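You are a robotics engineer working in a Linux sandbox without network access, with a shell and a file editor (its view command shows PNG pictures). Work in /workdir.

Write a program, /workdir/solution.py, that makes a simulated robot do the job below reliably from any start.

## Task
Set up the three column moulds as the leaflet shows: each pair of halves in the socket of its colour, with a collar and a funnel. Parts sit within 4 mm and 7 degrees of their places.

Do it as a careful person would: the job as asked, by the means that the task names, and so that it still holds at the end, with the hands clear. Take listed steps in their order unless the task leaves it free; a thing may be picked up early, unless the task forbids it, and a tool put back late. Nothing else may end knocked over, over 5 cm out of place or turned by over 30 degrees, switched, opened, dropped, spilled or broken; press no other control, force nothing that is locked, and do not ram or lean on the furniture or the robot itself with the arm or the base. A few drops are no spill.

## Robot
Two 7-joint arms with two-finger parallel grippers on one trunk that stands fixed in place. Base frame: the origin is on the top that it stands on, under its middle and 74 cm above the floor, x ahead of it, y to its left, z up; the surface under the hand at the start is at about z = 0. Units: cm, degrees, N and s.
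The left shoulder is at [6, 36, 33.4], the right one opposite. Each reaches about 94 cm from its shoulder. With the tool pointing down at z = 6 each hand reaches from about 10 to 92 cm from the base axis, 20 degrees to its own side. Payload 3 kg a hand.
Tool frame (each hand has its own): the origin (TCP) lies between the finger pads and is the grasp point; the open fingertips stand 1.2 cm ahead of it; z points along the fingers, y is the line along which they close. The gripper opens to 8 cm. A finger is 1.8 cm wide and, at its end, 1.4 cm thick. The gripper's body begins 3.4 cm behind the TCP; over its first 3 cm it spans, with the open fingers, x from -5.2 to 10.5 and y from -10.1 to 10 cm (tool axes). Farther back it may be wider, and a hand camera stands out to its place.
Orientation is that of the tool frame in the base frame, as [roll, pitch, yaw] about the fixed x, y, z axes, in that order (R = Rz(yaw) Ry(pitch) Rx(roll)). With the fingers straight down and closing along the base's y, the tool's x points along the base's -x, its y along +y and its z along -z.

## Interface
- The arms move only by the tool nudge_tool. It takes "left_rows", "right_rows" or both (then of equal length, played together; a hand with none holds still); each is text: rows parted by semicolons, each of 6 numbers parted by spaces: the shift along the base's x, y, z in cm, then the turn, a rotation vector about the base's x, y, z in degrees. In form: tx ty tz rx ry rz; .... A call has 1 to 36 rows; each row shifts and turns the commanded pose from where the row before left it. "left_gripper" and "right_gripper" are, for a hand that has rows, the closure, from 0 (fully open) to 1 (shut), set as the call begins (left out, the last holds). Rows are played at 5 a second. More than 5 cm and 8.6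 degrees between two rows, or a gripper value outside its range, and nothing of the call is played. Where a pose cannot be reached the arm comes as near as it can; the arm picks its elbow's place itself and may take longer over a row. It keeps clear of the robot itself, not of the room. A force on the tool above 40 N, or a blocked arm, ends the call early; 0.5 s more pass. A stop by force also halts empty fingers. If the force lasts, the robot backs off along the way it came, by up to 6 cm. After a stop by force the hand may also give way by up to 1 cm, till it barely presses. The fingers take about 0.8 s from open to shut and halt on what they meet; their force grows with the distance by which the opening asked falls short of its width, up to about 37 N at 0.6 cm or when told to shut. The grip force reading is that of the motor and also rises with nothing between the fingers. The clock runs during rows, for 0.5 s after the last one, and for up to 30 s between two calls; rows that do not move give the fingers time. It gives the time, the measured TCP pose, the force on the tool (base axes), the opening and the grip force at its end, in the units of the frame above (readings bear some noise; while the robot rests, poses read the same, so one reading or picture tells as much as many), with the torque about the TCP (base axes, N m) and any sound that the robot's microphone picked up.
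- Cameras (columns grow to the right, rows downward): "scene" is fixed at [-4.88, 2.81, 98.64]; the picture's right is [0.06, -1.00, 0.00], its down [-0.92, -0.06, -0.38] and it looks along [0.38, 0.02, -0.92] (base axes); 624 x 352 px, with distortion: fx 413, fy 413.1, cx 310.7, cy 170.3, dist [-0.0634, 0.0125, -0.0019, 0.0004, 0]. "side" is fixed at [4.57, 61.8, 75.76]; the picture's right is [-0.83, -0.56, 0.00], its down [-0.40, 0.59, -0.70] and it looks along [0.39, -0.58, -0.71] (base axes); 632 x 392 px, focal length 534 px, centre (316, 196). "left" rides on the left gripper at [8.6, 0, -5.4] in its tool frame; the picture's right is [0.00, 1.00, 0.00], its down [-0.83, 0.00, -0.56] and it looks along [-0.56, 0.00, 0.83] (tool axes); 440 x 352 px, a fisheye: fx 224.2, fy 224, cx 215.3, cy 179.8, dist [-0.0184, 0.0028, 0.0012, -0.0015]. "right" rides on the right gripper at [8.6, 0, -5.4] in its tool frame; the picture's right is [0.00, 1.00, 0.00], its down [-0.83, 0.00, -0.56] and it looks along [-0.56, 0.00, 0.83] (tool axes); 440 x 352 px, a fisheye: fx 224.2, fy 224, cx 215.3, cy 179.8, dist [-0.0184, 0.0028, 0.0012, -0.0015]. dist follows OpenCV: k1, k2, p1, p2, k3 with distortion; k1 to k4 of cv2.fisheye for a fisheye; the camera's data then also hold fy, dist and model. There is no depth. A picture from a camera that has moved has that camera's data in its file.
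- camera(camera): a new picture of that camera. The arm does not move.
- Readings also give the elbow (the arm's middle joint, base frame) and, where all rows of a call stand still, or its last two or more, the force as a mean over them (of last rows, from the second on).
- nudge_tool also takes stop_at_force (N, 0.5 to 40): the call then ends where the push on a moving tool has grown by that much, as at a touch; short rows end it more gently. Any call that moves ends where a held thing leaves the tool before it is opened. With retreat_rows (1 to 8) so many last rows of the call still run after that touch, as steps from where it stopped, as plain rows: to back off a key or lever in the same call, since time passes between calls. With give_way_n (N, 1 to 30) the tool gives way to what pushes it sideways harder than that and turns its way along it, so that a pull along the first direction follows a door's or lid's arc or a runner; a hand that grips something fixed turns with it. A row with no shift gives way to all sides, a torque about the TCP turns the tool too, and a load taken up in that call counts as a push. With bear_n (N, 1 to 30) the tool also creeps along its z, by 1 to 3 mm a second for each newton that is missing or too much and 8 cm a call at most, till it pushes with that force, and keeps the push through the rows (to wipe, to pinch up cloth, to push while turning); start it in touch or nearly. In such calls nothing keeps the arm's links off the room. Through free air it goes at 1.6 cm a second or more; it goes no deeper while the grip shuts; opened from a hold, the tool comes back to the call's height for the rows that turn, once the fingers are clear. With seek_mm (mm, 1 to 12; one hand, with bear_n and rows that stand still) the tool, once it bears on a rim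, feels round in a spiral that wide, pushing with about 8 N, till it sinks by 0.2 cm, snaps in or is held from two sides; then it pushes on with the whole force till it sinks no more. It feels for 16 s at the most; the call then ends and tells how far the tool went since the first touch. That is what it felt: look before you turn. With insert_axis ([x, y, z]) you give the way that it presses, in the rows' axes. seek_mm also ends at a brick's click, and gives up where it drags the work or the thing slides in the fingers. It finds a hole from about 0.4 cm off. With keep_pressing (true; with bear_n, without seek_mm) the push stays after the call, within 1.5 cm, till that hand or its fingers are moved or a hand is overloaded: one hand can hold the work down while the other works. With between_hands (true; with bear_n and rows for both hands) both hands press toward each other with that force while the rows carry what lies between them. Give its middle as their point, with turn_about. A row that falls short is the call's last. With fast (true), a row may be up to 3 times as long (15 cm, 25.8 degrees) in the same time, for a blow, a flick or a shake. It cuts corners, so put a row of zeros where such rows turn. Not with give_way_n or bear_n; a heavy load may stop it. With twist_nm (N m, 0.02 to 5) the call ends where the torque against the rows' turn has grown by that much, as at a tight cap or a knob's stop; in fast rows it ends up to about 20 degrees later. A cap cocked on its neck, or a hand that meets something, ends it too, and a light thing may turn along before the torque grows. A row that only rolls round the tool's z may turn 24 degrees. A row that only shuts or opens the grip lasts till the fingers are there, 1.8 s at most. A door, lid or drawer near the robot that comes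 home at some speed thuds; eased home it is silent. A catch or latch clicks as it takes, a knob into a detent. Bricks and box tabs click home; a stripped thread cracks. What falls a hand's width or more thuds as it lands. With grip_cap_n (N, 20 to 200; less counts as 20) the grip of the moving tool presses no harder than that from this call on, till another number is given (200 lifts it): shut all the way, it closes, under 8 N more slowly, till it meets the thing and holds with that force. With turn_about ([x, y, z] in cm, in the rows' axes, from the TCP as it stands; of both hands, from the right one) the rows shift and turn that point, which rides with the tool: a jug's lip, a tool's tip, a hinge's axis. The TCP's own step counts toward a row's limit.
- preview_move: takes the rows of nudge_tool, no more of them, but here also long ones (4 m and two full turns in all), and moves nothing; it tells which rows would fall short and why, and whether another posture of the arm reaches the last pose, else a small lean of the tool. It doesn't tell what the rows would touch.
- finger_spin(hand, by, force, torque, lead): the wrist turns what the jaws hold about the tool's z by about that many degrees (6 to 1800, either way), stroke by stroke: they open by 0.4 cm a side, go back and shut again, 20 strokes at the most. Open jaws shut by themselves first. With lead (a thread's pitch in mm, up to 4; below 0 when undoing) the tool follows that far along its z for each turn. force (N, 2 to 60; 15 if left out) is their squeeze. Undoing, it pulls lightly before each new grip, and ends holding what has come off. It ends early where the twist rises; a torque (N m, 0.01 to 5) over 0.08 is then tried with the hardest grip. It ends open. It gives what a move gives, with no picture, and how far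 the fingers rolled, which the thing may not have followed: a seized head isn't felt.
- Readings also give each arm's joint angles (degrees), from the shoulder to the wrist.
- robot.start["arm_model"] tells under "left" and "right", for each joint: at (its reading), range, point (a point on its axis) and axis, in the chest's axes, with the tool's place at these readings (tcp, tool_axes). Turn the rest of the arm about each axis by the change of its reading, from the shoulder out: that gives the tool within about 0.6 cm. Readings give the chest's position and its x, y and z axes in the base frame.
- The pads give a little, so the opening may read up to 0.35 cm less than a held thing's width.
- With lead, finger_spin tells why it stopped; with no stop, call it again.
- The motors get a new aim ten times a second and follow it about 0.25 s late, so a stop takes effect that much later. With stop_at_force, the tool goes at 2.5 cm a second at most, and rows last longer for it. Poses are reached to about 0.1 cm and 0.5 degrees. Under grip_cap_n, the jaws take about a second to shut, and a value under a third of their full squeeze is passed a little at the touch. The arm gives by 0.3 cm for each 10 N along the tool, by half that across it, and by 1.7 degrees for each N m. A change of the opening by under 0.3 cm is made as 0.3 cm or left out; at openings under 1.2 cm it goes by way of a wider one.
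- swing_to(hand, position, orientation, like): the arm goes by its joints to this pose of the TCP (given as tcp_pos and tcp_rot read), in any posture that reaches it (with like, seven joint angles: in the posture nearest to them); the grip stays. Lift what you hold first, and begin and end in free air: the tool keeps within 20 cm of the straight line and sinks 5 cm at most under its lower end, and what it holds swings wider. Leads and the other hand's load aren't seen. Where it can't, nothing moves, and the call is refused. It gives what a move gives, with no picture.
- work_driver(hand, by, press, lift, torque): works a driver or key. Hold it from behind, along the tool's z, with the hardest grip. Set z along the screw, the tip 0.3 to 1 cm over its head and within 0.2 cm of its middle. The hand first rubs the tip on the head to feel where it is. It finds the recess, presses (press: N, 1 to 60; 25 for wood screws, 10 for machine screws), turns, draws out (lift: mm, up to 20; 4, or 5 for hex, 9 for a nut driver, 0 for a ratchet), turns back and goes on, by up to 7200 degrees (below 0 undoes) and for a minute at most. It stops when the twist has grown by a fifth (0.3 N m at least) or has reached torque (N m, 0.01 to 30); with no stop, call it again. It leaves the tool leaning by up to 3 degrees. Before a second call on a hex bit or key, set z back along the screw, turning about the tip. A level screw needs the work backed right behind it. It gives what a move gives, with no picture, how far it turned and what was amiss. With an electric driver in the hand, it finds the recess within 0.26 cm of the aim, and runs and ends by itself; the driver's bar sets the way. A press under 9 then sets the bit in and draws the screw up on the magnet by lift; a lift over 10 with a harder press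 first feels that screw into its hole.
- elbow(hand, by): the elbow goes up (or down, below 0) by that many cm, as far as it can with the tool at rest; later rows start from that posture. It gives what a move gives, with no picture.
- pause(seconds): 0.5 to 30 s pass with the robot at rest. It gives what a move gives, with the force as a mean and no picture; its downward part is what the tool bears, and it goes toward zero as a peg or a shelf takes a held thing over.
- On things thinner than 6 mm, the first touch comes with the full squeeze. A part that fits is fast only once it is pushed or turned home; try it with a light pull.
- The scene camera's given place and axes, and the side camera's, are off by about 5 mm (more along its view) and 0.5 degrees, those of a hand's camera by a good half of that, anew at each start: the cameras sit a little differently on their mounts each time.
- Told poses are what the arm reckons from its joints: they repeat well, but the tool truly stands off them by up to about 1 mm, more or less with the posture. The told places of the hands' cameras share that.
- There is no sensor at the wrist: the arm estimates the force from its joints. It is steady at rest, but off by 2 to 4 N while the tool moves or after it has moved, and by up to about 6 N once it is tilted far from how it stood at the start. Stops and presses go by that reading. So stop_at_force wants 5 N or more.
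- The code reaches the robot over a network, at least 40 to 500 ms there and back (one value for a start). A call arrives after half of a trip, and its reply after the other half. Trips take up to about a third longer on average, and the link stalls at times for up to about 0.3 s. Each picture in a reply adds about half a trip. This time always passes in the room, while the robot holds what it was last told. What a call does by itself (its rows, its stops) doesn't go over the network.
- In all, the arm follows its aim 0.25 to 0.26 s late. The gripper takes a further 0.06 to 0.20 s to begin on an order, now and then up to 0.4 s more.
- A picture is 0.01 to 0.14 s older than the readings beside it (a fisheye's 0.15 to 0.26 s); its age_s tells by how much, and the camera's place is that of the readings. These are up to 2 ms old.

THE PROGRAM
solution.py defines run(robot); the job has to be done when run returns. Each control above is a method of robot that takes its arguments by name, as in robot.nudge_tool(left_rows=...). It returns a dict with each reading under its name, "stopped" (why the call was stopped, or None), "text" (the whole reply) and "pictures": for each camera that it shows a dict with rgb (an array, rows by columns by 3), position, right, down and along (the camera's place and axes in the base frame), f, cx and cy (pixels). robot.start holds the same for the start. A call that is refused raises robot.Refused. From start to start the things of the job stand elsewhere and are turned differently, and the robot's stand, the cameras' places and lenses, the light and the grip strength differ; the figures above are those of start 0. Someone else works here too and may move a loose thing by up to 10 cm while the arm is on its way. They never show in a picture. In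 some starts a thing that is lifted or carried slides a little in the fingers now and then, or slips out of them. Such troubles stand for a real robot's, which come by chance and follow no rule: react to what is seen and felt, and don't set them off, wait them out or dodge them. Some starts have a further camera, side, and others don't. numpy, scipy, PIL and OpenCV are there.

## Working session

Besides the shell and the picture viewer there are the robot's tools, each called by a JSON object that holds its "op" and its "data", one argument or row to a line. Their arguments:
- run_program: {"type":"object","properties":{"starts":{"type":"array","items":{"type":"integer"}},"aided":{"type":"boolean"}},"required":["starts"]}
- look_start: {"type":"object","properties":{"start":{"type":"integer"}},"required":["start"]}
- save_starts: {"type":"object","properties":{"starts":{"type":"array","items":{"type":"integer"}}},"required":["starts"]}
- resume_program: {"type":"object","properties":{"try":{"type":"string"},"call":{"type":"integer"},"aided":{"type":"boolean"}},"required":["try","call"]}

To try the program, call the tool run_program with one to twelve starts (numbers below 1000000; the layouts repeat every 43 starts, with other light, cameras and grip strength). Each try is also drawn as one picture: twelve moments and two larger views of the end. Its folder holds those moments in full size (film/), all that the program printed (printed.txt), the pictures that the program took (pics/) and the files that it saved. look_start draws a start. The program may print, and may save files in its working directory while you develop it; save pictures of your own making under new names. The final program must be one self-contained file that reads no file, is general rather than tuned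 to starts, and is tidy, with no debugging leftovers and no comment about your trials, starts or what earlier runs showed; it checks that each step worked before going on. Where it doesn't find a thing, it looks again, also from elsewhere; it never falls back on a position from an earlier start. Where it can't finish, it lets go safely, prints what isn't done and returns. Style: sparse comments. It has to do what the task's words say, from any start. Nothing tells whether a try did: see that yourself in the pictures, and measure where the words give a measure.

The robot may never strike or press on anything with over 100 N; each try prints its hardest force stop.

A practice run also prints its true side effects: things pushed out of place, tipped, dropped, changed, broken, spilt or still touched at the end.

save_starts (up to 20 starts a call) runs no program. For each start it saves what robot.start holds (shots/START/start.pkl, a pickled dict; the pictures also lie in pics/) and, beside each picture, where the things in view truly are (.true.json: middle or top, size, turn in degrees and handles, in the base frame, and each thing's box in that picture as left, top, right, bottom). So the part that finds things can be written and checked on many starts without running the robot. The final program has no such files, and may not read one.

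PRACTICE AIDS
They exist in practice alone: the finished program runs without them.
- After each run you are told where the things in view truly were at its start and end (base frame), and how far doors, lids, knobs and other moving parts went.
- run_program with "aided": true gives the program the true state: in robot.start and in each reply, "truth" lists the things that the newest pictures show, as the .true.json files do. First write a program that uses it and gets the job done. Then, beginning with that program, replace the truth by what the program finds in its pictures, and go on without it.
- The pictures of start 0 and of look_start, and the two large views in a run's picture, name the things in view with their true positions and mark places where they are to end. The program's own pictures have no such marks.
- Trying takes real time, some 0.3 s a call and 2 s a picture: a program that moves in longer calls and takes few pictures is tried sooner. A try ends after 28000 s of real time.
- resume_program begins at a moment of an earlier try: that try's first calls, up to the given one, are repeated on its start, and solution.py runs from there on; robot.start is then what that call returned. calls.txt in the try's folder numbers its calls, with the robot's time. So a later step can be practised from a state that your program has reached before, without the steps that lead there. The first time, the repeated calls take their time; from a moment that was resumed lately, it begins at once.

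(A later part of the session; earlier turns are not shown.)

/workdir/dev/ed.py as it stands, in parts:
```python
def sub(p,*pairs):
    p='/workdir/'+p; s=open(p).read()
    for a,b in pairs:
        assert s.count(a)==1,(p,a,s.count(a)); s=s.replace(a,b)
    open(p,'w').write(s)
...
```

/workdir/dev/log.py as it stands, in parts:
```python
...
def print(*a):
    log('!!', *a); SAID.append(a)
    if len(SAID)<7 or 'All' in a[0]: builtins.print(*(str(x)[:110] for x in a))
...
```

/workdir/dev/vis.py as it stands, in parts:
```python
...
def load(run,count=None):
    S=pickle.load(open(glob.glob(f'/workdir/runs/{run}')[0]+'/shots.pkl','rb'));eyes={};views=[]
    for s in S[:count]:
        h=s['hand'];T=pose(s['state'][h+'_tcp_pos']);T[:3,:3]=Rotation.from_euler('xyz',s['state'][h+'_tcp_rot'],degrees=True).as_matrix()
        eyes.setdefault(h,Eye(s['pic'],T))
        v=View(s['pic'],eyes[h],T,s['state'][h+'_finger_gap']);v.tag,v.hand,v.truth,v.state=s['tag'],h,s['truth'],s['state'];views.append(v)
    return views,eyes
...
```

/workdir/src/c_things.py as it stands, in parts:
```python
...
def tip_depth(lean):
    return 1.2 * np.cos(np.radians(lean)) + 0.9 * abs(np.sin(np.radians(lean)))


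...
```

```bash
cd /workdir && cat src/e_body.py src/k_plan.py src/c_things.py
```

```text
# ---------------------------------------------------------------- moving

class Body:
    """The robot's controls, in terms of poses and postures."""

    def __init__(self, robot):
        self.robot, self.state = robot, robot.start
        self.rng = np.random.default_rng(0)

    def tool(self, hand):
        T = pose(self.state[hand + "_tcp_pos"])
        T[:3, :3] = Rotation.from_euler("xyz", self.state[hand + "_tcp_rot"], degrees=True).as_matrix()
        return T

    def joints(self, hand):
        return np.array(self.state[hand + "_joint angles"], float)

    def opening(self, hand):
        return self.state[hand + "_finger_gap"]

    def rows(self, hand, targets, step):
        path = [self.tool(hand)]
        for target in targets:
            path += line(path[-1], target, step)
        return [" ".join(f"{v:.4f}" for v in np.r_[difference(a, b)]) for a, b in itertools.pairwise(path)]

    def play(self, hand, rows, **options):
        """Plays the rows; tells why they were cut short, or None."""
        for first in range(0, len(rows), 36):
            self.state = self.robot.nudge_tool(**{hand + "_rows": ";".join(rows[first:first + 36])}, **options)
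            if self.state["stopped"]:
                return self.state["stopped"]
        return None

    def arrived(self, hand, target, within=0.6):
        distance, angle = apart(self.tool(hand), target)
        return distance < within and angle < 3

    def move(self, hand, *targets, step=2.5):
        stopped = self.play(hand, self.rows(hand, targets, step))
        if stopped or not self.arrived(hand, targets[-1]):
            raise Setback(f"the {hand} hand did not get there: {stopped or 'it fell short'}")

    def feel(self, hand, *targets, step=0.15, force=6):
        """Moves slowly, till a touch; tells whether there was one."""
        return bool(self.play(hand, self.rows(hand, targets, step), stop_at_force=force))

    def grip(self, hand, opening, **options):
        self.play(hand, ["0 0 0 0 0 0"] * 3, **{hand + "_gripper": float(np.clip(1 - opening / 8, 0, 1))}, **options)

    def picture(self, hand):
        self.state = self.robot.pause(seconds=0.5)
        return self.robot.camera(camera=hand)["pictures"][hand]

    def hop(self, hand, q):
        T = tool_at(hand, q)
        angles = Rotation.from_matrix(T[:3, :3]).as_euler("xyz", degrees=True)
        try:
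            self.state = self.robot.swing_to(hand=hand, position=T[:3, 3].tolist(), orientation=angles.tolist(),
                                             like=q.tolist())
        except self.robot.Refused:
            self.move(hand, *tool_at(hand, np.linspace(self.joints(hand), q, 9)[1:]))
        if self.state["stopped"]:
            raise Setback(f"the {hand} arm was stopped: {self.state['stopped']}")

    def swing(self, hand, goal, space, load=()):
        """Goes to the posture goal by short joint moves."""
        routes = (space.route(self.joints(hand), goal, load, self.rng) for _ in range(3))
        route = next((route for route in routes if route), None)
        if route is None:
            raise Setback(f"no clear way for the {hand} arm")
        for via in route:
            start = self.joints(hand)
            for q in np.linspace(start, via, int(np.abs((via - start) * JOINT_WEIGHT).max() / 45) + 2)[1:]:
                self.hop(hand, q)

# ---------------------------------------------------------------- planning

# seat: the column that the part goes to, or None where it is only set aside.
Goal = namedtuple("Goal", "cost T seat")
Pick = namedtuple("Pick", "hand part grasp")
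# The ways in which a part can be set on the table, with their costs.
RESTS = {"half": [(0, pose((0, 0, 5.5))), (22, pose((0, 0, 0.9), (90, 0, 0))), (22, pose((0, 0, 0.9), (-90, 0, 0)))],
         "collar": [(0, pose((0, 0, 0.8))), (0, pose((0, 0, 0.8), (180, 0, 0)))],
         "funnel": [(0, pose((0, 0, 2.25)))]
                   + [(cost, pose((0, 0, z), (lean, 0, 0)) @ spin("z", a))
                      for cost, z, lean in ((8, 1.85, 64), (14, 2.4, 88)) for a in range(0, 360, 30)]}


def tilt_cost(down):
    """For a tool whose z axis points down by this much."""
    lean = np.degrees(np.arccos(np.clip(down, -1, 1)))
    return np.where(lean < 56, (lean / 20) ** 2, np.inf)


def heading_of(part):
    axis = part.T[:, 2] if part.kind == "funnel" else min(part.T.T[:2], key=lambda axis: abs(axis[2]))
    return np.degrees(np.arctan2(axis[1], axis[0]))


def squared(tool):
    """A tool's pose on a flat-sided part, once the pads have turned the part square to them."""
    closing = tool[:3, 1]
    axis = max(np.vstack([np.eye(3), -np.eye(3)]), key=lambda axis: axis @ closing)
    return displaced(tool, (0, 0, 0), unit(np.cross(closing, axis)) * np.degrees(np.arccos(min(axis @ closing, 1))))


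def free_pinches(part):
    """Grasps, fit only for setting it aside, where the pads meet the part squarely as it lies."""
    shape = MESHES[part.kind, part.colour]
    points = apply(part.T, np.vstack([shape.skin, shape.edges.points]))
    closings = heading_of(part) + np.arange(0, 180, 15)
    for closing, lean, roll in itertools.product(closings, (0, 20, -20, 35, -35, 50, -50), (0, 20, -20)):
        tools = spin("z", closing - 90) @ spin("x", roll) @ pinch((0, 0, 0), 90, lean)
        across, held = spin("z", closing + 90)[:3, 0], np.linalg.solve(part.T, tools[0])
        skew = np.degrees(np.arcsin(abs(held[2, 1]))) if part.kind == "funnel" else apart(held, squared(held))[1]
        cost = 10 + abs(lean) / 12 + abs(roll) / 4 + skew / 2
        lowest = max(points[:, 2].min(), 0) + tip_depth(lean) + 0.25
        places = [part.T[:3, 3] * (1, 1, 0) + across * a + (0, 0, z)
                  for a in np.arange(-2, 2.1, 0.5) for z in np.arange(lowest, points[:, 2].max() + 1, 0.6)[-5:]]
        x, y, z = np.moveaxis((points - np.array(places).reshape(-1, 1, 3)) @ tools[0, :3, :3], -1, 0)
        pad, finger = (abs(x) < 0.65) & (abs(z - 0.2) < 0.75), (abs(x) < 0.95) & (z < 1.25)
        (high, low), (most, least) = ((np.where(on, y, -9).max(1), np.where(on, y, 9).min(1)) for on in (pad, finger))
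        for i in np.flatnonzero((most - high < 0.1) & (low - least < 0.1) & (abs(high - low - 3.5) < 2)):
            width, middle = most[i] - least[i], places[i] + tools[0, :3, 1] * (most[i] + least[i]) / 2
            for tool in displaced(tools, middle):
                yield Grasp(cost, np.linalg.solve(part.T, tool), width, width + 0.9, False)


def shoves(part):
    for heading, closing, lean in itertools.product(range(0, 360, 15), range(0, 180, 15), (0, 25, -25)):
        along = spin("z", heading_of(part) + heading)[:3, 0]
        cost = np.abs(np.sin(np.radians([2 * heading, 2 * closing]))) @ (5, 2) + abs(lean) / 12
        tools = pinch((*part.T[:2, 3], tip_depth(lean) + 0.3), heading_of(part) + closing, lean)
        while box_gap(placed(tools[0], finger_boxes(0)), part.solids()) < 0.4:
            tools = displaced(tools, -0.3 * along)
        for tool, distance in itertools.product(np.linalg.solve(part.T, tools), (3, 6, 9, 13)):
            yield Grasp(cost + distance / 3, tool, 0, 0, False, distance * along)


def clear_of(part, T, tool):
    """The tool pose, drawn back square to its closing line till the fingertips are a little above a part at T."""
    height = max(mesh_heights(part, T)[1] - height_range(placed(tool, finger_boxes(5)[::3]))[0] + 1, 0.5)
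    back = (0, 0, 1) - tool[:3, 1] * tool[2, 1]
    return displaced(tool, back * height / back[2])


def clearance_cost(part, T, grasp, solids):
    """How tight it is for the hand to come down to a part at T, and to shut and open there."""
    tool = T @ grasp.tool
    if point_gap(apply(T, MESHES[part.kind, part.colour].edges.points), placed(tool, HAND_BODY)).min() < 0.4:
        return np.inf
    clear = clear_of(part, T, tool)
    way = [tool, *line(tool, clear, 1), *(raised(clear, height) for height in (2, 5, 9))]
    fingers, gaps = finger_boxes(grasp.opening) + finger_boxes(grasp.width - 0.3)[::3], []
    for boxes, least, obstacles in ((fingers, 0.08, solids + FINGER_ZONES), (HAND_BODY, 0.45, solids)):
        gaps.append(box_gap([b for at in way for b in placed(at, boxes)], obstacles) - least)
        if gaps[-1] < 0:
            return np.inf
    return 5 * max(0.4 - gaps[0], 0) + 3 * max(1.2 - gaps[1], 0)


def way_down(world, pick, T):
    """The tool poses by which the hand comes down from free air to a part at T."""
    tool = T @ pick.grasp.tool
    clear = clear_of(pick.part, T, tool)
    return np.array([raised(clear, max(world.hover(tool, pick.part, T) - clear[2, 3], 0.5)), clear, tool])


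def cheapest(candidates):
    """Yields (cost, item) from the cheapest on. A candidate is (cost, item, further costs worked out on demand)."""
    queue = [(cost, index, item, more) for index, (cost, item, more) in enumerate(candidates) if np.isfinite(cost)]
    heapq.heapify(queue)
    while queue:
        cost, index, item, more = heapq.heappop(queue)
        extra = next(more, None)
        if extra is None:
            yield cost, item
        elif np.isfinite(extra):
            heapq.heappush(queue, (cost + extra, index, item, more))


class Planner:
    """Chooses the hand, the part, the grasp and the goal of one carry. shunned: (hand, tool pose) of failed tries."""

    def __init__(self, world, body, shunned):
        self.world, self.body, self.shunned, self.known = world, body, shunned, {}
        self.joints = {hand: body.joints(hand) for hand in HANDS}
        self.spaces = {hand: world.work_space(hand) for hand in HANDS}

    def remembered(self, function, *arguments):
        key = (function.__name__,) + tuple(np.round(a, 2).tobytes() if isinstance(a, np.ndarray) else id(a)
                                           for a in arguments)
            self.known[key] = function(*arguments), arguments
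        return self.known[key][0]

    def room(self, part, grasp, T):
        return clearance_cost(part, T, grasp, self.world.solids(part))

    def reach(self, hand, way):
        failures = sum(h == hand and apart(T, way[-1])[0] < 2 and np.abs(np.diag(T.T @ way[-1])[1:3]).min() > 0.93
                       for h, T in self.shunned)
        return self.spaces[hand].entry(way, self.joints[hand])[0] + 5 * failures - 1.5

    def costs_at(self, pick, T):
        hand, part, grasp = pick
        yield self.remembered(self.room, part, grasp, T)
        yield self.remembered(self.reach, hand, way_down(self.world, pick, T))

    def costs_to(self, pick, goal):
        yield from self.costs_at(pick, goal.T)
        if not goal.seat:
            later = self.remembered(self.at_turn, pick.part, 0)
            yield later.remembered(later.onward, pick.part, goal.T)

    def at_turn(self, part, which):
        """A planner for the time of the first (0) or last (-1) step that may use the part."""
        steps = self.world.steps_for(part)
        return Planner(self.world.foreseen(steps[which]), self.body, self.shunned) if steps else self

    def hemmed_in(self, part, T):
        """Whether there is hardly a plain way to take the part from T."""
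        picks = (Pick(hand, part, grasp) for grasp in GRASPS[part.kind] for hand in HANDS
                 if np.isfinite(tilt_cost(-T[2] @ grasp.tool[:, 2])))
        usable = (pick for pick in picks if all(np.isfinite(cost) for cost in self.costs_at(pick, T)))
        return len(list(itertools.islice(usable, 6))) < 6

    def final_picks(self, part):
        """(cost, pick) for the grasps that are fit to seat the part; those known to reach its seat cost least."""
        def costs(pick):
            yield (self.goal_for(pick, goals) or [np.inf])[0]

        goals = [goal for step in self.world.steps_for(part)[:1] for goal in self.seat_goals(*step)]
        picks = [Pick(hand, part, grasp) for hand in HANDS for grasp in GRASPS[part.kind] if grasp.fits]
        best = list(itertools.islice(cheapest((pick.grasp.cost, pick, costs(pick)) for pick in picks), 24))
        return ([(min(cost - best[0][0], 12), pick) for cost, pick in best]
                + [(36 + tilt_cost(abs(pick.grasp.tool[2, 2])) / 2, pick) for pick in picks])

    def onward(self, part, T):
        """How awkward it is to take the part up again from T, to seat it or at least to set it upright."""
        picks = [(cost + tilt_cost(-T[2] @ pick.grasp.tool[:, 2]), pick, self.costs_at(pick, T))
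                 for cost, pick in self.remembered(self.final_picks, part)]
        found = cheapest(sorted(picks, key=lambda entry: entry[0])[:40])
        return np.clip(next(found, [np.inf])[0] / 2 - 3, 0, 35)

    def goal_for(self, pick, goals):
        """(cost, goal) of the best of the goals for this grasp, or None."""
        goals = [goal for goal in goals if pick.grasp.fits or not goal.seat]
        poses = np.array([goal.T for goal in goals]).reshape(-1, 4, 4)
        costs = tilt_cost(-poses[:, 2] @ pick.grasp.tool[:, 2]) + apart(pick.part.T, poses)[1] / 180 if goals else ()
        found = cheapest((goal.cost + cost, goal, self.costs_to(pick, goal)) for goal, cost in zip(goals, costs))
        return next(found, None)

    def pick_for(self, parts, goals):
        """(cost, pick) of the best way to take one of the parts so that it can go to one of the goals, or None."""
        if not goals:
            return None
        ups, costs = np.array([goal.T[2] for goal in goals]), np.array([goal.cost for goal in goals])
        picks, plans = [], []
        for part in parts:
            grasps = GRASPS[part.kind]
            for grasp in [g for g in grasps if g.fits] if goals[0].seat else grasps + list(free_pinches(part)):
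                ahead = (costs + tilt_cost(-ups @ grasp.tool[:, 2])).min()
                cost = grasp.cost + tilt_cost(-part.T[2] @ grasp.tool[:, 2]) + ahead
                for pick in (Pick(hand, part, grasp) for hand in HANDS):
                    parked = travel(self.joints[pick.hand], PARK) < 10
                    picks.append((cost + 1.5 * parked, (pick, ahead), self.costs_at(pick, part.T)))
        for cost, (pick, ahead) in itertools.islice(cheapest(picks), 400 if goals[0].seat else 80):
            if len(plans) > 11 or any(total < cost + 0.5 for total, _ in plans):
                break
            best = self.goal_for(pick, goals)
            plans += [(cost - ahead + best[0], pick)] if best else []
        return min(plans, key=lambda plan: plan[0], default=None)

    def pick_to_move(self, part):
        return self.pick_for([part], self.rest_goals(part, part.T))

    def pick_to_shove(self, part):
        """(cost, pick) of the best way to push a part along the table to where it can be taken, or None."""
        def costs(pick):
            way = line(part.T, displaced(part.T, pick.grasp.shove), 1.5)
            yield np.inf if box_gap([b for T in way for b in placed(T, SOLIDS[part.kind])], others) < -0.1 else 0
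            for T in (part.T, *way[::-2]):
                yield from (cost / 2 for cost in self.costs_at(pick, T))
            yield 30 * self.remembered(self.hemmed_in, part, way[-1])

        others = solids_of(thing for thing in self.world.things if thing is not part) + FEET
        grasps = shoves(part) if mesh_heights(part, part.T)[0] < 0.4 else ()
        picks = [Pick(hand, part, grasp) for grasp in grasps for hand in HANDS]
        return next(cheapest((pick.grasp.cost, pick, costs(pick)) for pick in picks), None)

    def seat_goals(self, kind, colour):
        taken, stand = [part.T for part in self.world.seated(kind, colour)], self.world.one("stand")
        return [Goal(0, T, colour) for T in (seats(kind, colour, stand) if stand else ())
                if all(apart(T, other)[0] > 0.9 for other in taken)]

    def rest_goals(self, part, T):
        """Places on the table for the part, in its own ways of resting or else turned as it lay at T."""
        others, goals = solids_of(t for t in self.world.things if t is not part), []
        as_it_lay = displaced(T, (*-T[:2, 3], -mesh_heights(part, T)[0]))
        rests = RESTS[part.kind] + [(26, as_it_lay)]
        for rank, spot in enumerate(self.world.free_spots(part.T[:3, 3])):
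            for turned in pose(spot, np.outer(np.arange(0, 360, 30), (0, 0, 1))):
                for cost, T in rests:
                    if point_gap(apply(turned @ T, CORNERS * EXTENT[part.kind]), others).min() > 2:
                        goals.append(Goal(cost + rank / 2, turned @ T, None))
        return goals

# ---------------------------------------------------------------- the things

SOCKET_X = dict(zip(COLOURS, (-8.5, 0, 8.5)))
SOCKET_FLOOR, STAND_TOP = 1.2, 3.4
SEAT_HEIGHT = {"half": SOCKET_FLOOR + 5.5, "collar": SOCKET_FLOOR + 10, "funnel": SOCKET_FLOOR + 12}
LEAFLET_FACE = pose((0, -9.65, 0), (-28, 0, 0))


def disc(radius, z):
    return [box(radius, 0.42 * radius, z, spin("z", a)) for a in (0, 45, 90, 135)]


# A part's origin is its middle, a fixture's lies on the table. A half's groove faces its -y.
SOLIDS = {
    "half": [box(2.2, 0.9, (-5.5, 3.7)), box(2, (-0.9, 0.7), (3.7, 5.5))],
    "collar": [box(2.55, (1.7, 2.15), 0.8, spin("z", a)) for a in (0, 180)]
              + [box((2.1, 2.55), 2.15, 0.8, spin("z", a)) for a in (0, 180)],
    "funnel": disc(2.35, (0.5, 2.25)) + disc(1.75, (-0.7, 0.5)) + [box(0.65, 0.65, (-2.25, -0.7))],
    "stand": [box(13, 5, (0, STAND_TOP))],
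    "rack": [box(7.5, 8.5, (0, 2.8))],
    "tray": [box(7.5, 10, (0, 1.6))],
    "leaflet": [box(21, (0, 10), (0, 30), LEAFLET_FACE), box(90, (12, 40), (0, 150))],
}
EXTENT = {"half": (2.2, 0.9, 5.5), "collar": (2.55, 2.15, 0.8), "funnel": (2.35, 2.35, 2.25)}
TABLE = box(200, 200, (-10, 0))
CORNERS = np.array(list(itertools.product((-1, 1), repeat=3)))


class Thing:
    def __init__(self, kind, colour, T, seat=None):
        self.kind, self.colour, self.T, self.seat, self.score = kind, colour, T, seat, 0

    def __str__(self):
        return f"{self.colour} half" if self.kind == "half" else self.kind

    def solids(self):
        return placed(self.T, SOLIDS[self.kind])


def solids_of(things):
    return [solid for thing in things for solid in thing.solids()]


def seats(kind, colour, stand):
    """The poses in which a part of this kind is in place on the column of this colour."""
    middle = stand.T @ pose((SOCKET_X[colour], 0, SEAT_HEIGHT[kind]))
    if kind == "half":
        return list(middle @ spin("z", np.array([0, 180])) @ pose((0, 0.9, 0)))
    if kind == "collar":
        return [middle @ spin("z", a) @ spin("x", b) for a in (0, 180) for b in (0, 180)]
    return list(middle @ spin("z", np.arange(0, 360, 30)))


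# ---------------------------------------------------------------- grasps

# tool: its pose in the part's frame; fits: whether the part can be seated from this grasp;
# shove: the shift by which shut fingers push a part that they cannot get round.
Grasp = namedtuple("Grasp", "cost tool width opening fits shove", defaults=[None])
LEANS = (0, 10, -10, 20, -20, 30, -30, 40, -40, 50, -50)


def pinch(point, closing, lean):
    """Both tool poses that close along the level direction closing and lean about it."""
    return pose(point) @ spin("z", closing - 90) @ spin("y", lean) @ DOWN @ spin("z", np.array([0, 180]))


def tip_depth(lean):
    return 1.2 * np.cos(np.radians(lean)) + 0.9 * abs(np.sin(np.radians(lean)))


def half_grasps():
    for lean in LEANS:
        for y in (0.2, 0.55, 0.9):
            for cost, z, width in ((0, 3.2, 4.4), (1.5, 3.85 + tip_depth(lean), 4.0)):
                for tool in pinch((0, y, z), 0, lean):
                    yield Grasp(cost + y * 2 + abs(lean) / 12, tool, width, width + 1, True)
        for x in (1.5, -1.5):
            for cost, y, z, width in ((5, 0, 3.2, 1.8), (6.5, -0.1, 3.85 + tip_depth(lean), 1.6)):
                for tool in pinch((x, y, z), 90, lean):
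                    yield Grasp(cost + abs(lean) / 12, tool, width, width + 1.1, True)
    for lean in (45, 60, 90, -45, -60, -90):
        for y, z in itertools.product((0.5, 0.8, -0.5, -0.8), (2.6, 0)):
            for tool in pinch((0, y, z), 0, lean):
                yield Grasp(6, tool, 4.4, 5.4, z > 0)
    for lean, side, z in itertools.product((45, 60, 90), (1, -1), (2.5, 0)):
        for tool in pinch((1.7 * side, 0, z), 90, lean * side):
            yield Grasp(8, tool, 1.8, 3, False)


def collar_grasps():
    for lean, flip in itertools.product(LEANS, spin("x", np.array([0, 180]))):
        z = tip_depth(lean) - 0.6
        for closing, width in ((90, 4.3), (0, 5.1)):
            for cost, along, up in ((0, 0, 0), (1.5, 0, 0.5), (3, 1.1, 0), (3, -1.1, 0), (4, 1.1, 0.5), (4, -1.1, 0.5)):
                for tool in pinch((along * (closing == 90), along * (closing == 0), z + up), closing, lean):
                    yield Grasp(cost + abs(lean) / 8, flip @ tool, width, width + 0.9, True)
        for closing, wall in ((0, 2.325), (90, 1.925), (180, 2.325), (270, 1.925)):
            for tool in spin("z", closing) @ pinch((wall, 0, z), 0, lean):
                yield Grasp(5 + abs(lean) / 8, flip @ tool, 0.45, 1.4, False)


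def funnel_grasps():
    for closing, lean in itertools.product(range(0, 180, 30), LEANS + (60, -60, 90, -90, 120, -120, 150, -150)):
        for tool in pinch((0, 0, 1.7), closing, lean):
            yield Grasp(abs(lean) / 12, tool, 4.65, 5.7, abs(lean) <= 60)


GRASPS = {"half": list(half_grasps()), "collar": list(collar_grasps()), "funnel": list(funnel_grasps())}
```

```bash
cd /workdir && cat dev/ed.py dev/log.py dev/sum.sh dev/why.sh dev/vis.py; ls runs | tail -30; cat solution.py | head -20
```

```text
def sub(p,*pairs):
    p='/workdir/'+p; s=open(p).read()
    for a,b in pairs:
        assert s.count(a)==1,(p,a,s.count(a)); s=s.replace(a,b)
    open(p,'w').write(s)
def between(p,a,b,new):
    p='/workdir/'+p; s=open(p).read(); i=s.index(a); j=s.index(b,i) if b else len(s)
    open(p,'w').write(s[:i]+new+s[j:])


# ================= DEV ONLY
import time, pickle, builtins, traceback
np.set_printoptions(suppress=True, precision=2, linewidth=200)
LOG = open('log.txt', 'w'); SHOTS = []; TRUTH = [None]; T0 = time.time()
NAMES={'column stand':'stand','shell holder':'rack','funnel holder':'tray','column mould leaflet':'leaflet','column collar':'collar','pouring funnel':'funnel'}
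def log(*a): builtins.print(*a, file=LOG, flush=True)
SAID=[]
def print(*a):
    log('!!', *a); SAID.append(a)
    if len(SAID)<7 or 'All' in a[0]: builtins.print(*(str(x)[:110] for x in a))
def yaw_of(T): return np.degrees(np.arctan2(T[1,0],T[0,0]))
def err(p):
    c=[t for t in TRUTH[0] or [] if ('half' if 'half' in t['name'] else NAMES.get(t['name']))==p.kind and (not p.colour or p.colour in t['name'])]
    if not c: return ''
    t=min(c,key=lambda t:np.linalg.norm(t['centre']-p.T[:3,3]));dy=(yaw_of(p.T)-t['yaw']+180)%360-180
    if p.kind in('collar','rack','tray'): dy=(dy+90)%180-90
    if p.kind=='funnel': dy=0
    d=p.T[:3,3]-t['centre']
    if p.kind not in EXTENT: d[2]=0
    return f"ERR {d} y{dy:.1f} true tilt {t['tilt']}"
def desc(p): return f"{p} {p.T[:3,3]} yaw {yaw_of(p.T):.1f} tilt {np.degrees(np.arccos(p.T[2,2].clip(-1,1))):.1f} s{p.score:.2f} {p.seat or ''}"
def wrap(cls, name, after):
    f = getattr(cls, name)
    def g(self, *a, **k):
        t=time.time(); r = f(self, *a, **k); after(self, r, time.time()-t, *a); return r
    setattr(cls, name, g)
def picture(self, hand):
    self.state = self.robot.pause(seconds=0.5)
    r = self.robot.camera(camera=hand); TRUTH[0] = r.get('truth'); pic = dict(r['pictures'][hand])
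    import sys
    tag = sys._getframe(2).f_code.co_name + '<' + sys._getframe(3).f_code.co_name
    SHOTS.append(dict(tag=tag, hand=hand, pic=pic, state={k:v for k,v in self.state.items() if k not in('pictures','truth','text')}, truth=r.get('truth')))
    log(f"  shot {len(SHOTS)-1} {tag} t{self.state['time_s']} {hand} {self.state[hand+'_tcp_pos']} gap {self.opening(hand)}")
    return pic
Body.picture = picture
def st(b,h): return f"{b.state[h+'_tcp_pos']} F{b.state[h+'_ft_force']} gap {b.opening(h)} margin {joint_margin(b.joints(h)):.0f} {(b.state['stopped'] or '')[:60]}"
wrap(Body,'feel',lambda s,r,t,h,*T: log('  feel',st(s,h),'left',difference(s.tool(h),T[-1])[0]))
wrap(Body,'grip',lambda s,r,t,h,o: log('  grip',o,st(s,h),s.state[h+'_grasp_force']))
_move=Body.move
def move(s,h,*T,**k):
    try: _move(s,h,*T,**k)
    except Setback: log('  MOVE FAILED',st(s,h),difference(s.tool(h),T[-1]),s.joints(h),s.state['text'][:300]); raise
Body.move=move
_hop=Body.hop
def hop(s,h,q):
    _hop(s,h,q)
    if travel(s.joints(h),q)>15: log('  HOP OFF',s.joints(h),q)
Body.hop=hop
wrap(World,'follow',lambda s,r,t,p,v: log('    follow',len(v),'' if r else 'FAILED',desc(p),err(p)))
wrap(World,'track',lambda s,r,t,p,v: log('    track',len(v),'' if r else 'FAILED',desc(p),np.round(agreement(p,v,s.things),2),err(p)))
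wrap(World,'update',lambda s,r,t,v: log(f'UPDATE {len(v)} views {t:.0f}s missing',dict(s.missing()),'hints',s.hints,''.join('\n      '+desc(p) for p in s.things)))
wrap(Job,'look_at_load',lambda s,r,t,*a: log('    held',desc(s.load.part),'grasp',s.load.grasp.tool[:3,3],err(s.load.part)))
wrap(Job,'choose_pick',lambda s,r,t,*a: log('PICK',a,r.hand,desc(r.part),'w',r.grasp.width,'at',r.grasp.tool[:3,3],'lean',lean_of(r.grasp.tool).round(),lean_of(r.part.T@r.grasp.tool).round(),f'{t:.1f}s'))
wrap(Job,'choose_goal',lambda s,r,t,*a: log('GOAL',r.seat,r.T[:3,3],'tilt',lean_of(r.T).round(),'lean',lean_of(r.T@s.load.grasp.tool).round(),f'{t:.1f}s'))
wrap(Job,'aim',lambda s,r,t,g,v: log('    aim',[np.linalg.solve(s.world.one('stand').T,T)[:3,3] for T in r]))
STATES=[]
def snap(cls,name):
    f=getattr(cls,name)
    def g(s,*a):
        w=s.world; L=s.load
        STATES.append(dict(name=name,args=a,shot=len(SHOTS),things=[(t.kind,t.colour,t.T,t.seat,t.score) for t in w.things],state={k:v for k,v in s.body.state.items() if k not in('pictures','truth','text')},
            eyes={h:e.T for h,e in s.eyes.items()},hand=s.hand,shunned=list(s.shunned),origin=s.origin,jams=s.mishaps,load=L and (L.hand,(L.part.kind,L.part.colour,L.part.T),tuple(L.grasp))))
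        log(f'state {len(STATES)-1}')
        return f(s,*a)
    setattr(cls,name,g)
for n in('choose_pick','choose_goal','recover'): snap(Job,n)
_run=run
def run(robot):
    swing_to=robot.swing_to
    try: _run(robot)
    except Exception: log(traceback.format_exc()); builtins.print('CRASH')
    finally:
        log('END real',round(time.time()-T0)); pickle.dump(SHOTS,open('shots.pkl','wb')); pickle.dump(STATES,open('states.pkl','wb'))
# usage: sum.sh NNN
for d in /workdir/runs/$1_*; do echo "== $(basename $d) picks $(grep -c ^PICK $d/log.txt) $(grep ^END $d/log.txt)"; grep -E "^!!|Error|HOP OFF" $d/log.txt | cut -c1-130 | uniq -c | head -${2:-12}; done
# usage: why.sh run [before] [max]
grep -B${2:-4} -m${3:-4} "^!! Setback" /workdir/runs/$1/log.txt | cut -c1-175
import sys,pickle,time,glob,json
sys.path.insert(0,'/workdir/dev')
from mont import mont
PARTS=sorted(glob.glob('/workdir/src/[a-y]_*.py'))
exec(''.join(open(f).read() for f in PARTS))
np.set_printoptions(suppress=True,precision=2,linewidth=160)
NAMES={'column stand':'stand','shell holder':'rack','funnel holder':'tray','column mould leaflet':'leaflet','column collar':'collar','pouring funnel':'funnel'}
def from_truth(truth):
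    out=[]
    for t in truth:
        kind='half' if 'half' in t['name'] else NAMES.get(t['name'])
        if not kind: continue
        c=np.array(t['centre'],float)
        if kind not in EXTENT: c[2]=0
        th=Thing(kind,t['name'].split()[0] if kind=='half' else None,pose(c,(0,0,t['yaw']+90*(kind=='leaflet')*0))); th.tilt=t['tilt']; out.append(th)
    return out
def load(run,count=None):
    S=pickle.load(open(glob.glob(f'/workdir/runs/{run}')[0]+'/shots.pkl','rb'));eyes={};views=[]
    for s in S[:count]:
        h=s['hand'];T=pose(s['state'][h+'_tcp_pos']);T[:3,:3]=Rotation.from_euler('xyz',s['state'][h+'_tcp_rot'],degrees=True).as_matrix()
        eyes.setdefault(h,Eye(s['pic'],T))
        v=View(s['pic'],eyes[h],T,s['state'][h+'_finger_gap']);v.tag,v.hand,v.truth,v.state=s['tag'],h,s['truth'],s['state'];views.append(v)
    return views,eyes
def all_truth(views):
    out=[]
    for v in views:
        for t in from_truth(v.truth):
            if not any(o.kind==t.kind and np.linalg.norm(o.T[:3,3]-t.T[:3,3])<.5 for o in out): out.append(t)
    return out
def draw(view,things,scale=2,crop=None,others=(),gamma=.8):
    im=cv2.resize((view.rgb[:,:,::-1]**gamma*255).astype(np.uint8),None,fx=scale,fy=scale,interpolation=cv2.INTER_CUBIC)
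    for t in things:
        tr=trace(view,t,list(things)+list(others))
        for u,o in zip(tr.pixels,tr.outline): cv2.circle(im,tuple(np.round((u+.5)*scale-.5).astype(int)),1,(255,0,0) if o else (255,255,0),-1)
    if crop is not None:
        u=view.project(crop[0]); x,y=np.clip(u-crop[1],0,view.size-2*crop[1]).astype(int)*scale; im=im[y:y+2*crop[1]*scale,x:x+2*crop[1]*scale]
    return im
def yaw_of(T): return np.degrees(np.arctan2(T[1,0],T[0,0]))
def calibrated(run):
    views,eyes=load(run);truth=all_truth(views[:16]);st=[t for t in truth if t.kind=='stand'][0]
    for h in eyes:
        vs=[v for v in views[:16] if v.hand==h and v.tag in('mid','stand')]
        if vs: fit(st,vs,[],UPRIGHT,(8,6,4,3,2,1.5,1.5),eye=eyes[h])
    return views,eyes,truth

def restore(run,i,pictures=True):
    """A Job as it was at a logged state."""
    S=pickle.load(open(glob.glob(f'/workdir/runs/{run}')[0]+'/states.pkl','rb'))[i]
    class R: start=S['state']
    job=Job(R); views=[]
    if pictures:
        views,eyes=load(run)
        for h in S['eyes']: eyes[h].T=S['eyes'][h]
        job.eyes=eyes
    for k,c,T,seat,score in S['things']:
        t=Thing(k,c,T); t.seat,t.score=seat,score; job.world.things.append(t)
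    job.world.overview=views[:16]; job.hand,job.shunned,job.origin,job.mishaps=S['hand'],S['shunned'],S['origin'],S['jams']
    if S['load']:
        job.load=Pick(S['load'][0],Thing(*S['load'][1]),Grasp(*S['load'][2])); job.world.held=job.load.part
    return job,views,S

def judge_pic(view,thing,others,half=70,scale=3):
    im=cv2.resize((view.rgb[:,:,::-1]**.8*255).astype(np.uint8),None,fx=scale,fy=scale,interpolation=cv2.INTER_CUBIC)
    lk=cv2.resize((view.likeness.get(thing.colour or thing.kind,view.likeness['white'])*255).astype(np.uint8),None,fx=scale,fy=scale)[...,None].repeat(3,2)
    tr=trace(view,thing,others); miss,trust=find_edges(view,thing,tr,1.5)
    for u,g in zip(tr.pixels,trust*np.exp(-(miss/1.1)**2)): cv2.circle(im,tuple(np.round((u+.5)*scale-.5).astype(int)),1,(0,int(255*g),int(255*(1-g))) if g<.5 else (255,255,0),-1)
    u=view.project(thing.T[:3,3]); x,y=np.clip(u-half,0,view.size-2*half).astype(int)*scale; s=np.s_[y:y+2*half*scale,x:x+2*half*scale]
    return cv2.putText(im[s].copy(),str(np.round(agreement(thing,[view],others),2)),(3,14),0,.5,(255,255,255),1),lk[s]

def one_view(s,eyes):
    h=s['hand'];T=pose(s['state'][h+'_tcp_pos']);T[:3,:3]=Rotation.from_euler('xyz',s['state'][h+'_tcp_rot'],degrees=True).as_matrix()
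    e=Eye(s['pic'],T); e.T=eyes[h]; v=View(s['pic'],e,T,s['state'][h+'_finger_gap']); v.truth=s['truth']; return v
018_start32
018_start35
018_start41
018_start6
019_start0
020_start101
020_start104
020_start121
020_start92
020_start96
020_start98
021_start103
021_start86
021_start87
021_start93
021_start95
021_start99
022_start131
022_start132
022_start133
022_start134
022_start141
022_start164
023_start144
023_start148
023_start155
023_start161
023_start163
023_start184
024_start155
def run(robot):
    print(robot.start['right_tcp_pos'], robot.start['right_finger_gap'])
    r = robot.nudge_tool(right_rows=";".join(["0 0 0 0 0 0"]*3), right_gripper=1.0)
    print(r['text'][:900])
```

```bash
cd /workdir && cat runs/024_start155/printed.txt; sed -n 190,203p runs/023_start155/calls.txt | cut -c1-220; grep -n -B8 -A3 "grip 0 .*force\|grip 0 .*N" runs/023_start155/log.txt | cut -c1-200 | head -40
```

```text
[32.87, 28.87, 11.31] 4.95
time_s: 458.8
left_tcp_pos: [29.1, 85.45, 38.09]
left_tcp_rot: [-178.6, 17.7, -143.5]
left_ft_force: [1.3, 0.3, 0.7]
left_mean force: [1.38, 0.37, 0.63]
left_moment: [0.08, 0.01, -0.07]
left_finger_gap: 8.0
left_grasp_force: 0.1
left_joint angles: [17.6, -44.2, -72.0, 124.1, -41.3, 59.3, -0.6]
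left_elbow: [-10.9, 49.6, 57.79]
right_tcp_pos: [32.82, 28.93, 11.4]
right_tcp_rot: [-179.6, 0.1, 0.6]
right_ft_force: [-0.8, 0.0, -1.3]
right_mean force: [0.34, 0.21, 0.2]
right_moment: [0.13, 0.0, -0.16]
right_finger_gap: 3.98
right_grasp_force: 28.7
right_joint angles: [63.5, 41.9, 4.8, 90.0, -3.9, 48.0, -110.9]
right_elbow: [17.5, -11.3, 51.4]
right joints allow a turn about the tool's z of: [250.0, -120.0]
chest position: [0.0, 0.02, 33.39]
chest axes: [[1.0, 0.0, 0.0], [0.0, 1.0, 0.0], [0.0, 0.0, 1.0]]
head pan, tilt: [5.0, 63.9]
stops so far: 1, the hardest at 43 N
stopped in row 1 (right ha
190 445.1 s camera
191 448.3 s swing_to
192 449.6 s nudge_tool
193 450.8 s pause
194 451.0 s camera
195 453.1 s nudge_tool
196 454.3 s pause
197 454.4 s camera
198 455.6 s nudge_tool
199 457.7 s nudge_tool
200 458.8 s nudge_tool
201 460.1 s nudge_tool
202 461.8 s nudge_tool
203 463.0 s pause
331-state 2
332-PICK ('half', 'green') right green half [32.52 28.95  6.31] yaw -92.7 tilt 0.0 s0.66  w 4.0 at [0.   0.55 5.05] lean 0.0 0.0 1.8s
333-  grip 5.0 [33.11, 28.94, 25.43] F[0.0, 0.6, -1.3] gap 4.95 margin 53  0.1
334-  shot 48 pick_up<work t450.8 right [33.11, 28.94, 25.43] gap 4.95
335-    follow 1  green half [32.44 28.89  6.3 ] yaw -90.2 tilt 0.0 s0.58  ERR [-0.06 -0.01 -0.  ] y-0.2 true tilt 0
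336-  shot 49 pick_up<work t454.3 right [32.95, 28.83, 14.02] gap 4.95
337-    follow 2  green half [32.43 28.9   6.3 ] yaw -89.5 tilt 0.0 s0.63  ERR [-0.07 -0.   -0.  ] y0.5 true tilt 0
338-  feel [32.87, 28.87, 11.34] F[0.4, 0.9, -1.3] gap 4.95 margin 57  left [0.11 0.03 0.01]
339:  grip 0 [32.82, 28.93, 11.39] F[-0.8, 0.0, -1.3] gap 3.98 margin 57 stopped in row 1 (right hand): the force on the tool passed  28.1
340-  shot 50 look_at_load<g t463.0 right [32.81, 28.84, 25.47] gap 3.98
341-    held green half [32.24 28.81 20.21] yaw -89.5 tilt 1.1 s0.79  grasp [-0.01  0.67  5.24] ERR [-0.26  0.01 -0.19] y0.5 true tilt 1
342-state 3
```

```bash
cd /workdir && grep -h "  grip 0 " runs/02[0-3]_*/log.txt | awk '{$1=$1};1' | cut -c1-150 | sed 's/grip 0 //' | awk -F'F\\[' '{print $2}' | tr -d ',]' | awk '{f=sqrt($1*$1+$2*$2+$3*$3); if (f>7) print f,$0}' | sort -n | tail -30;  grep -h "  grip 0 " runs/02[0-3]_*/log.txt | wc -l
```

```text
7.10915 1.0 -2.7 6.5 gap 4.53 margin 20 27.4
321
```

```bash
cd /workdir && cat > solution.py <<'E'
def run(robot):
    r = robot.nudge_tool(right_rows="0 0 0.2 0 0 0")
    print(r['right_tcp_pos'])
    r = robot.nudge_tool(right_rows=";".join(["0 0 0 0 0 0"]*3), right_gripper=1.0)
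    print(r['right_tcp_pos'], r['right_finger_gap'], r['stopped'], r['text'][-500:])
E
```

```text
(no output)
```

{"op": "resume_program", "data": {
  "try": "023_start155",
  "call": 199,
  "aided": true
}}

```text
start 155: the program ran to its end; ended at 460 s after 2 calls; force stops 0; side effects: cm round1 is still touched; picture: runs/025_start155/film.png
truly, at the start (base frame, cm): column stand middle [26.7, 8.3, 1.7], turned -92.0 degrees; green column half middle [26.9, 36.1, 6.3], turned -90.0 degrees; green column half middle [32.5, 28.9, 6.3], turned -90.0 degrees; column collar middle [25.9, -12.1, 2.4], turned -146.0 degrees; pouring funnel middle [23.5, -30.2, 1.8], turned -44.0 degrees; yellow column half middle [26.9, 28.9, 6.3], turned 90.0 degrees; yellow column half middle [38.1, 36.1, 6.3], turned -90.0 degrees; column collar middle [33.5, -14.9, 2.4], turned -90.0 degrees; pouring funnel middle [33.5, -22.3, 2.6], turned 90.0 degrees; purple column half middle [32.5, 36.1, 6.3], turned 90.0 degrees; purple column half middle [38.1, 28.9, 6.3], turned 90.0 degrees; column collar middle [40.1, -14.9, 2.4], turned -90.0 degrees; pouring funnel middle [40.1, -22.3, 2.6], turned 90.0 degrees; column mould leaflet middle [56.3, 11.2, 13.3], turned -89.0 degrees; ball of twine middle [68.0, 54.0, 3.5], turned 120.0 degrees; shell holder middle [32.5, 32.5, 1.4], turned -90.0 degrees
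truly, at the end (base frame, cm): column stand middle [26.7, 8.3, 1.7], turned -92.0 degrees; green column half middle [27.9, 16.7, 6.7], turned -92.0 degrees; green column half middle [32.4, 28.9, 6.3], turned -90.0 degrees; column collar middle [25.9, -12.1, 2.4], turned -146.0 degrees; pouring funnel middle [23.5, -30.2, 1.8], turned -44.0 degrees; yellow column half middle [26.9, 28.9, 6.3], turned 90.0 degrees; yellow column half middle [38.1, 36.1, 6.3], turned -90.0 degrees; purple column half middle [32.5, 36.1, 6.3], turned 90.0 degrees; purple column half middle [38.1, 28.9, 6.3], turned 90.0 degrees; shell holder middle [32.5, 32.5, 1.4], turned -90.0 degrees; column mould leaflet middle [56.3, 11.2, 13.3], turned -89.0 degrees; pink face cloth middle [36.0, 59.4, 1.8], its own corners [[33.5, 61.0, 0.3], [23.4, 58.6, 0.5], [27.4, 56.9, 2.3], [43.0, 51.6, 0.3]], 36% lying open; ball of twine middle [68.0, 54.0, 3.5], turned 120.0 degrees
[32.88, 28.86, 11.52]
[32.91, 28.87, 11.51] 3.98 None 32.91, 28.87, 11.51]
right_tcp_rot: [-179.6, 0.0, 0.5]
right_ft_force: [-0.1, 1.3, -2.7]
right_mean force: [-0.21, 1.19, -2.74]
right_moment: [0.03, -0.03, -0.1]
right_finger_gap: 3.98
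right_grasp_force: 27.9
right_joint angles: [63.4, 41.7, 4.9, 90.1, -4.2, 48.1, -110.7]
right_elbow: [17.49, -11.41, 51.51]
right joints allow a turn about the tool's z of: [250.0, -120.0]
chest position: [0.0, 0.02, 33.39]
chest axes: [[1.0, 0.0, 0.0], [0.0, 1.0, 0.0], [0.0, 0.0, 1.0]]
head pan, tilt: [5.0, 63.9]
```

```bash
cd /workdir && python - <<'E'
import sys; sys.path.insert(0,'dev')
from ed import *
sub('src/c_things.py',
 ("(1.5, 3.85 + tip_depth(lean), 4.0)","(1.5, 4.05 + tip_depth(lean), 4.0)"),
 ("(6.5, -0.1, 3.85 + tip_depth(lean), 1.6)","(6.5, -0.1, 4.05 + tip_depth(lean), 1.6)"))
E
grep -h "leaflet \[" runs/02[0-3]_*/log.txt | awk '{print $0}' | sed 's/.*yaw //' | awk '{print int($1)}' | sort -n | uniq -c | tr '\n' ' '; python - <<'E'
import json,glob
ys=[];xs=[]
for f in glob.glob('/workdir/shots/*/pics/*scene*.true.json')+glob.glob('/workdir/shots/*/*scene*.true.json'):
    d=json.load(open(f))
    d=d if isinstance(d,list) else d.get('things',d)
    for t in d:
        if 'leaflet' in t['name']: ys.append(round(t['yaw'])); xs.append([round(v) for v in t['centre'][:2]])
print(len(ys),sorted(ys)); print(sorted(xs))
E
```

```text
      9 -97       3 -96      12 -94      14 -92       9 -91      12 -90      70 -89       4 -88     118 -86       8 -85 59 [-98, -98, -97, -97, -97, -97, -96, -96, -96, -95, -95, -95, -95, -95, -95, -94, -94, -94, -93, -93, -93, -93, -92, -92, -92, -92, -92, -91, -91, -91, -91, -90, -90, -90, -90, -90, -90, -89, -89, -89, -89, -89, -89, -89, -89, -89, -89, -88, -88, -88, -86, -86, -86, -86, -85, -85, -84, -84, -84]
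[[47, 4], [48, 2], [51, 7], [52, -11], [52, -1], [52, -1], [52, 1], [53, -5], [53, 0], [53, 1], [53, 1], [53, 1], [53, 3], [53, 5], [53, 5], [53, 9], [53, 11], [53, 12], [53, 12], [54, -4], [54, -4], [54, 0], [54, 3], [54, 3], [54, 6], [54, 6], [54, 8], [56, -7], [56, 4], [56, 4], [56, 11], [57, -9], [57, -9], [57, -6], [57, -6], [57, -5], [57, 2], [57, 4], [57, 7], [57, 15], [58, -16], [58, -5], [58, -4], [58, -4], [58, 0], [58, 0], [58, 2], [58, 7], [58, 11], [58, 11], [58, 12], [58, 12], [58, 12], [58, 12], [58, 13], [58, 13], [59, -5], [59, -5], [59, 8]]
```

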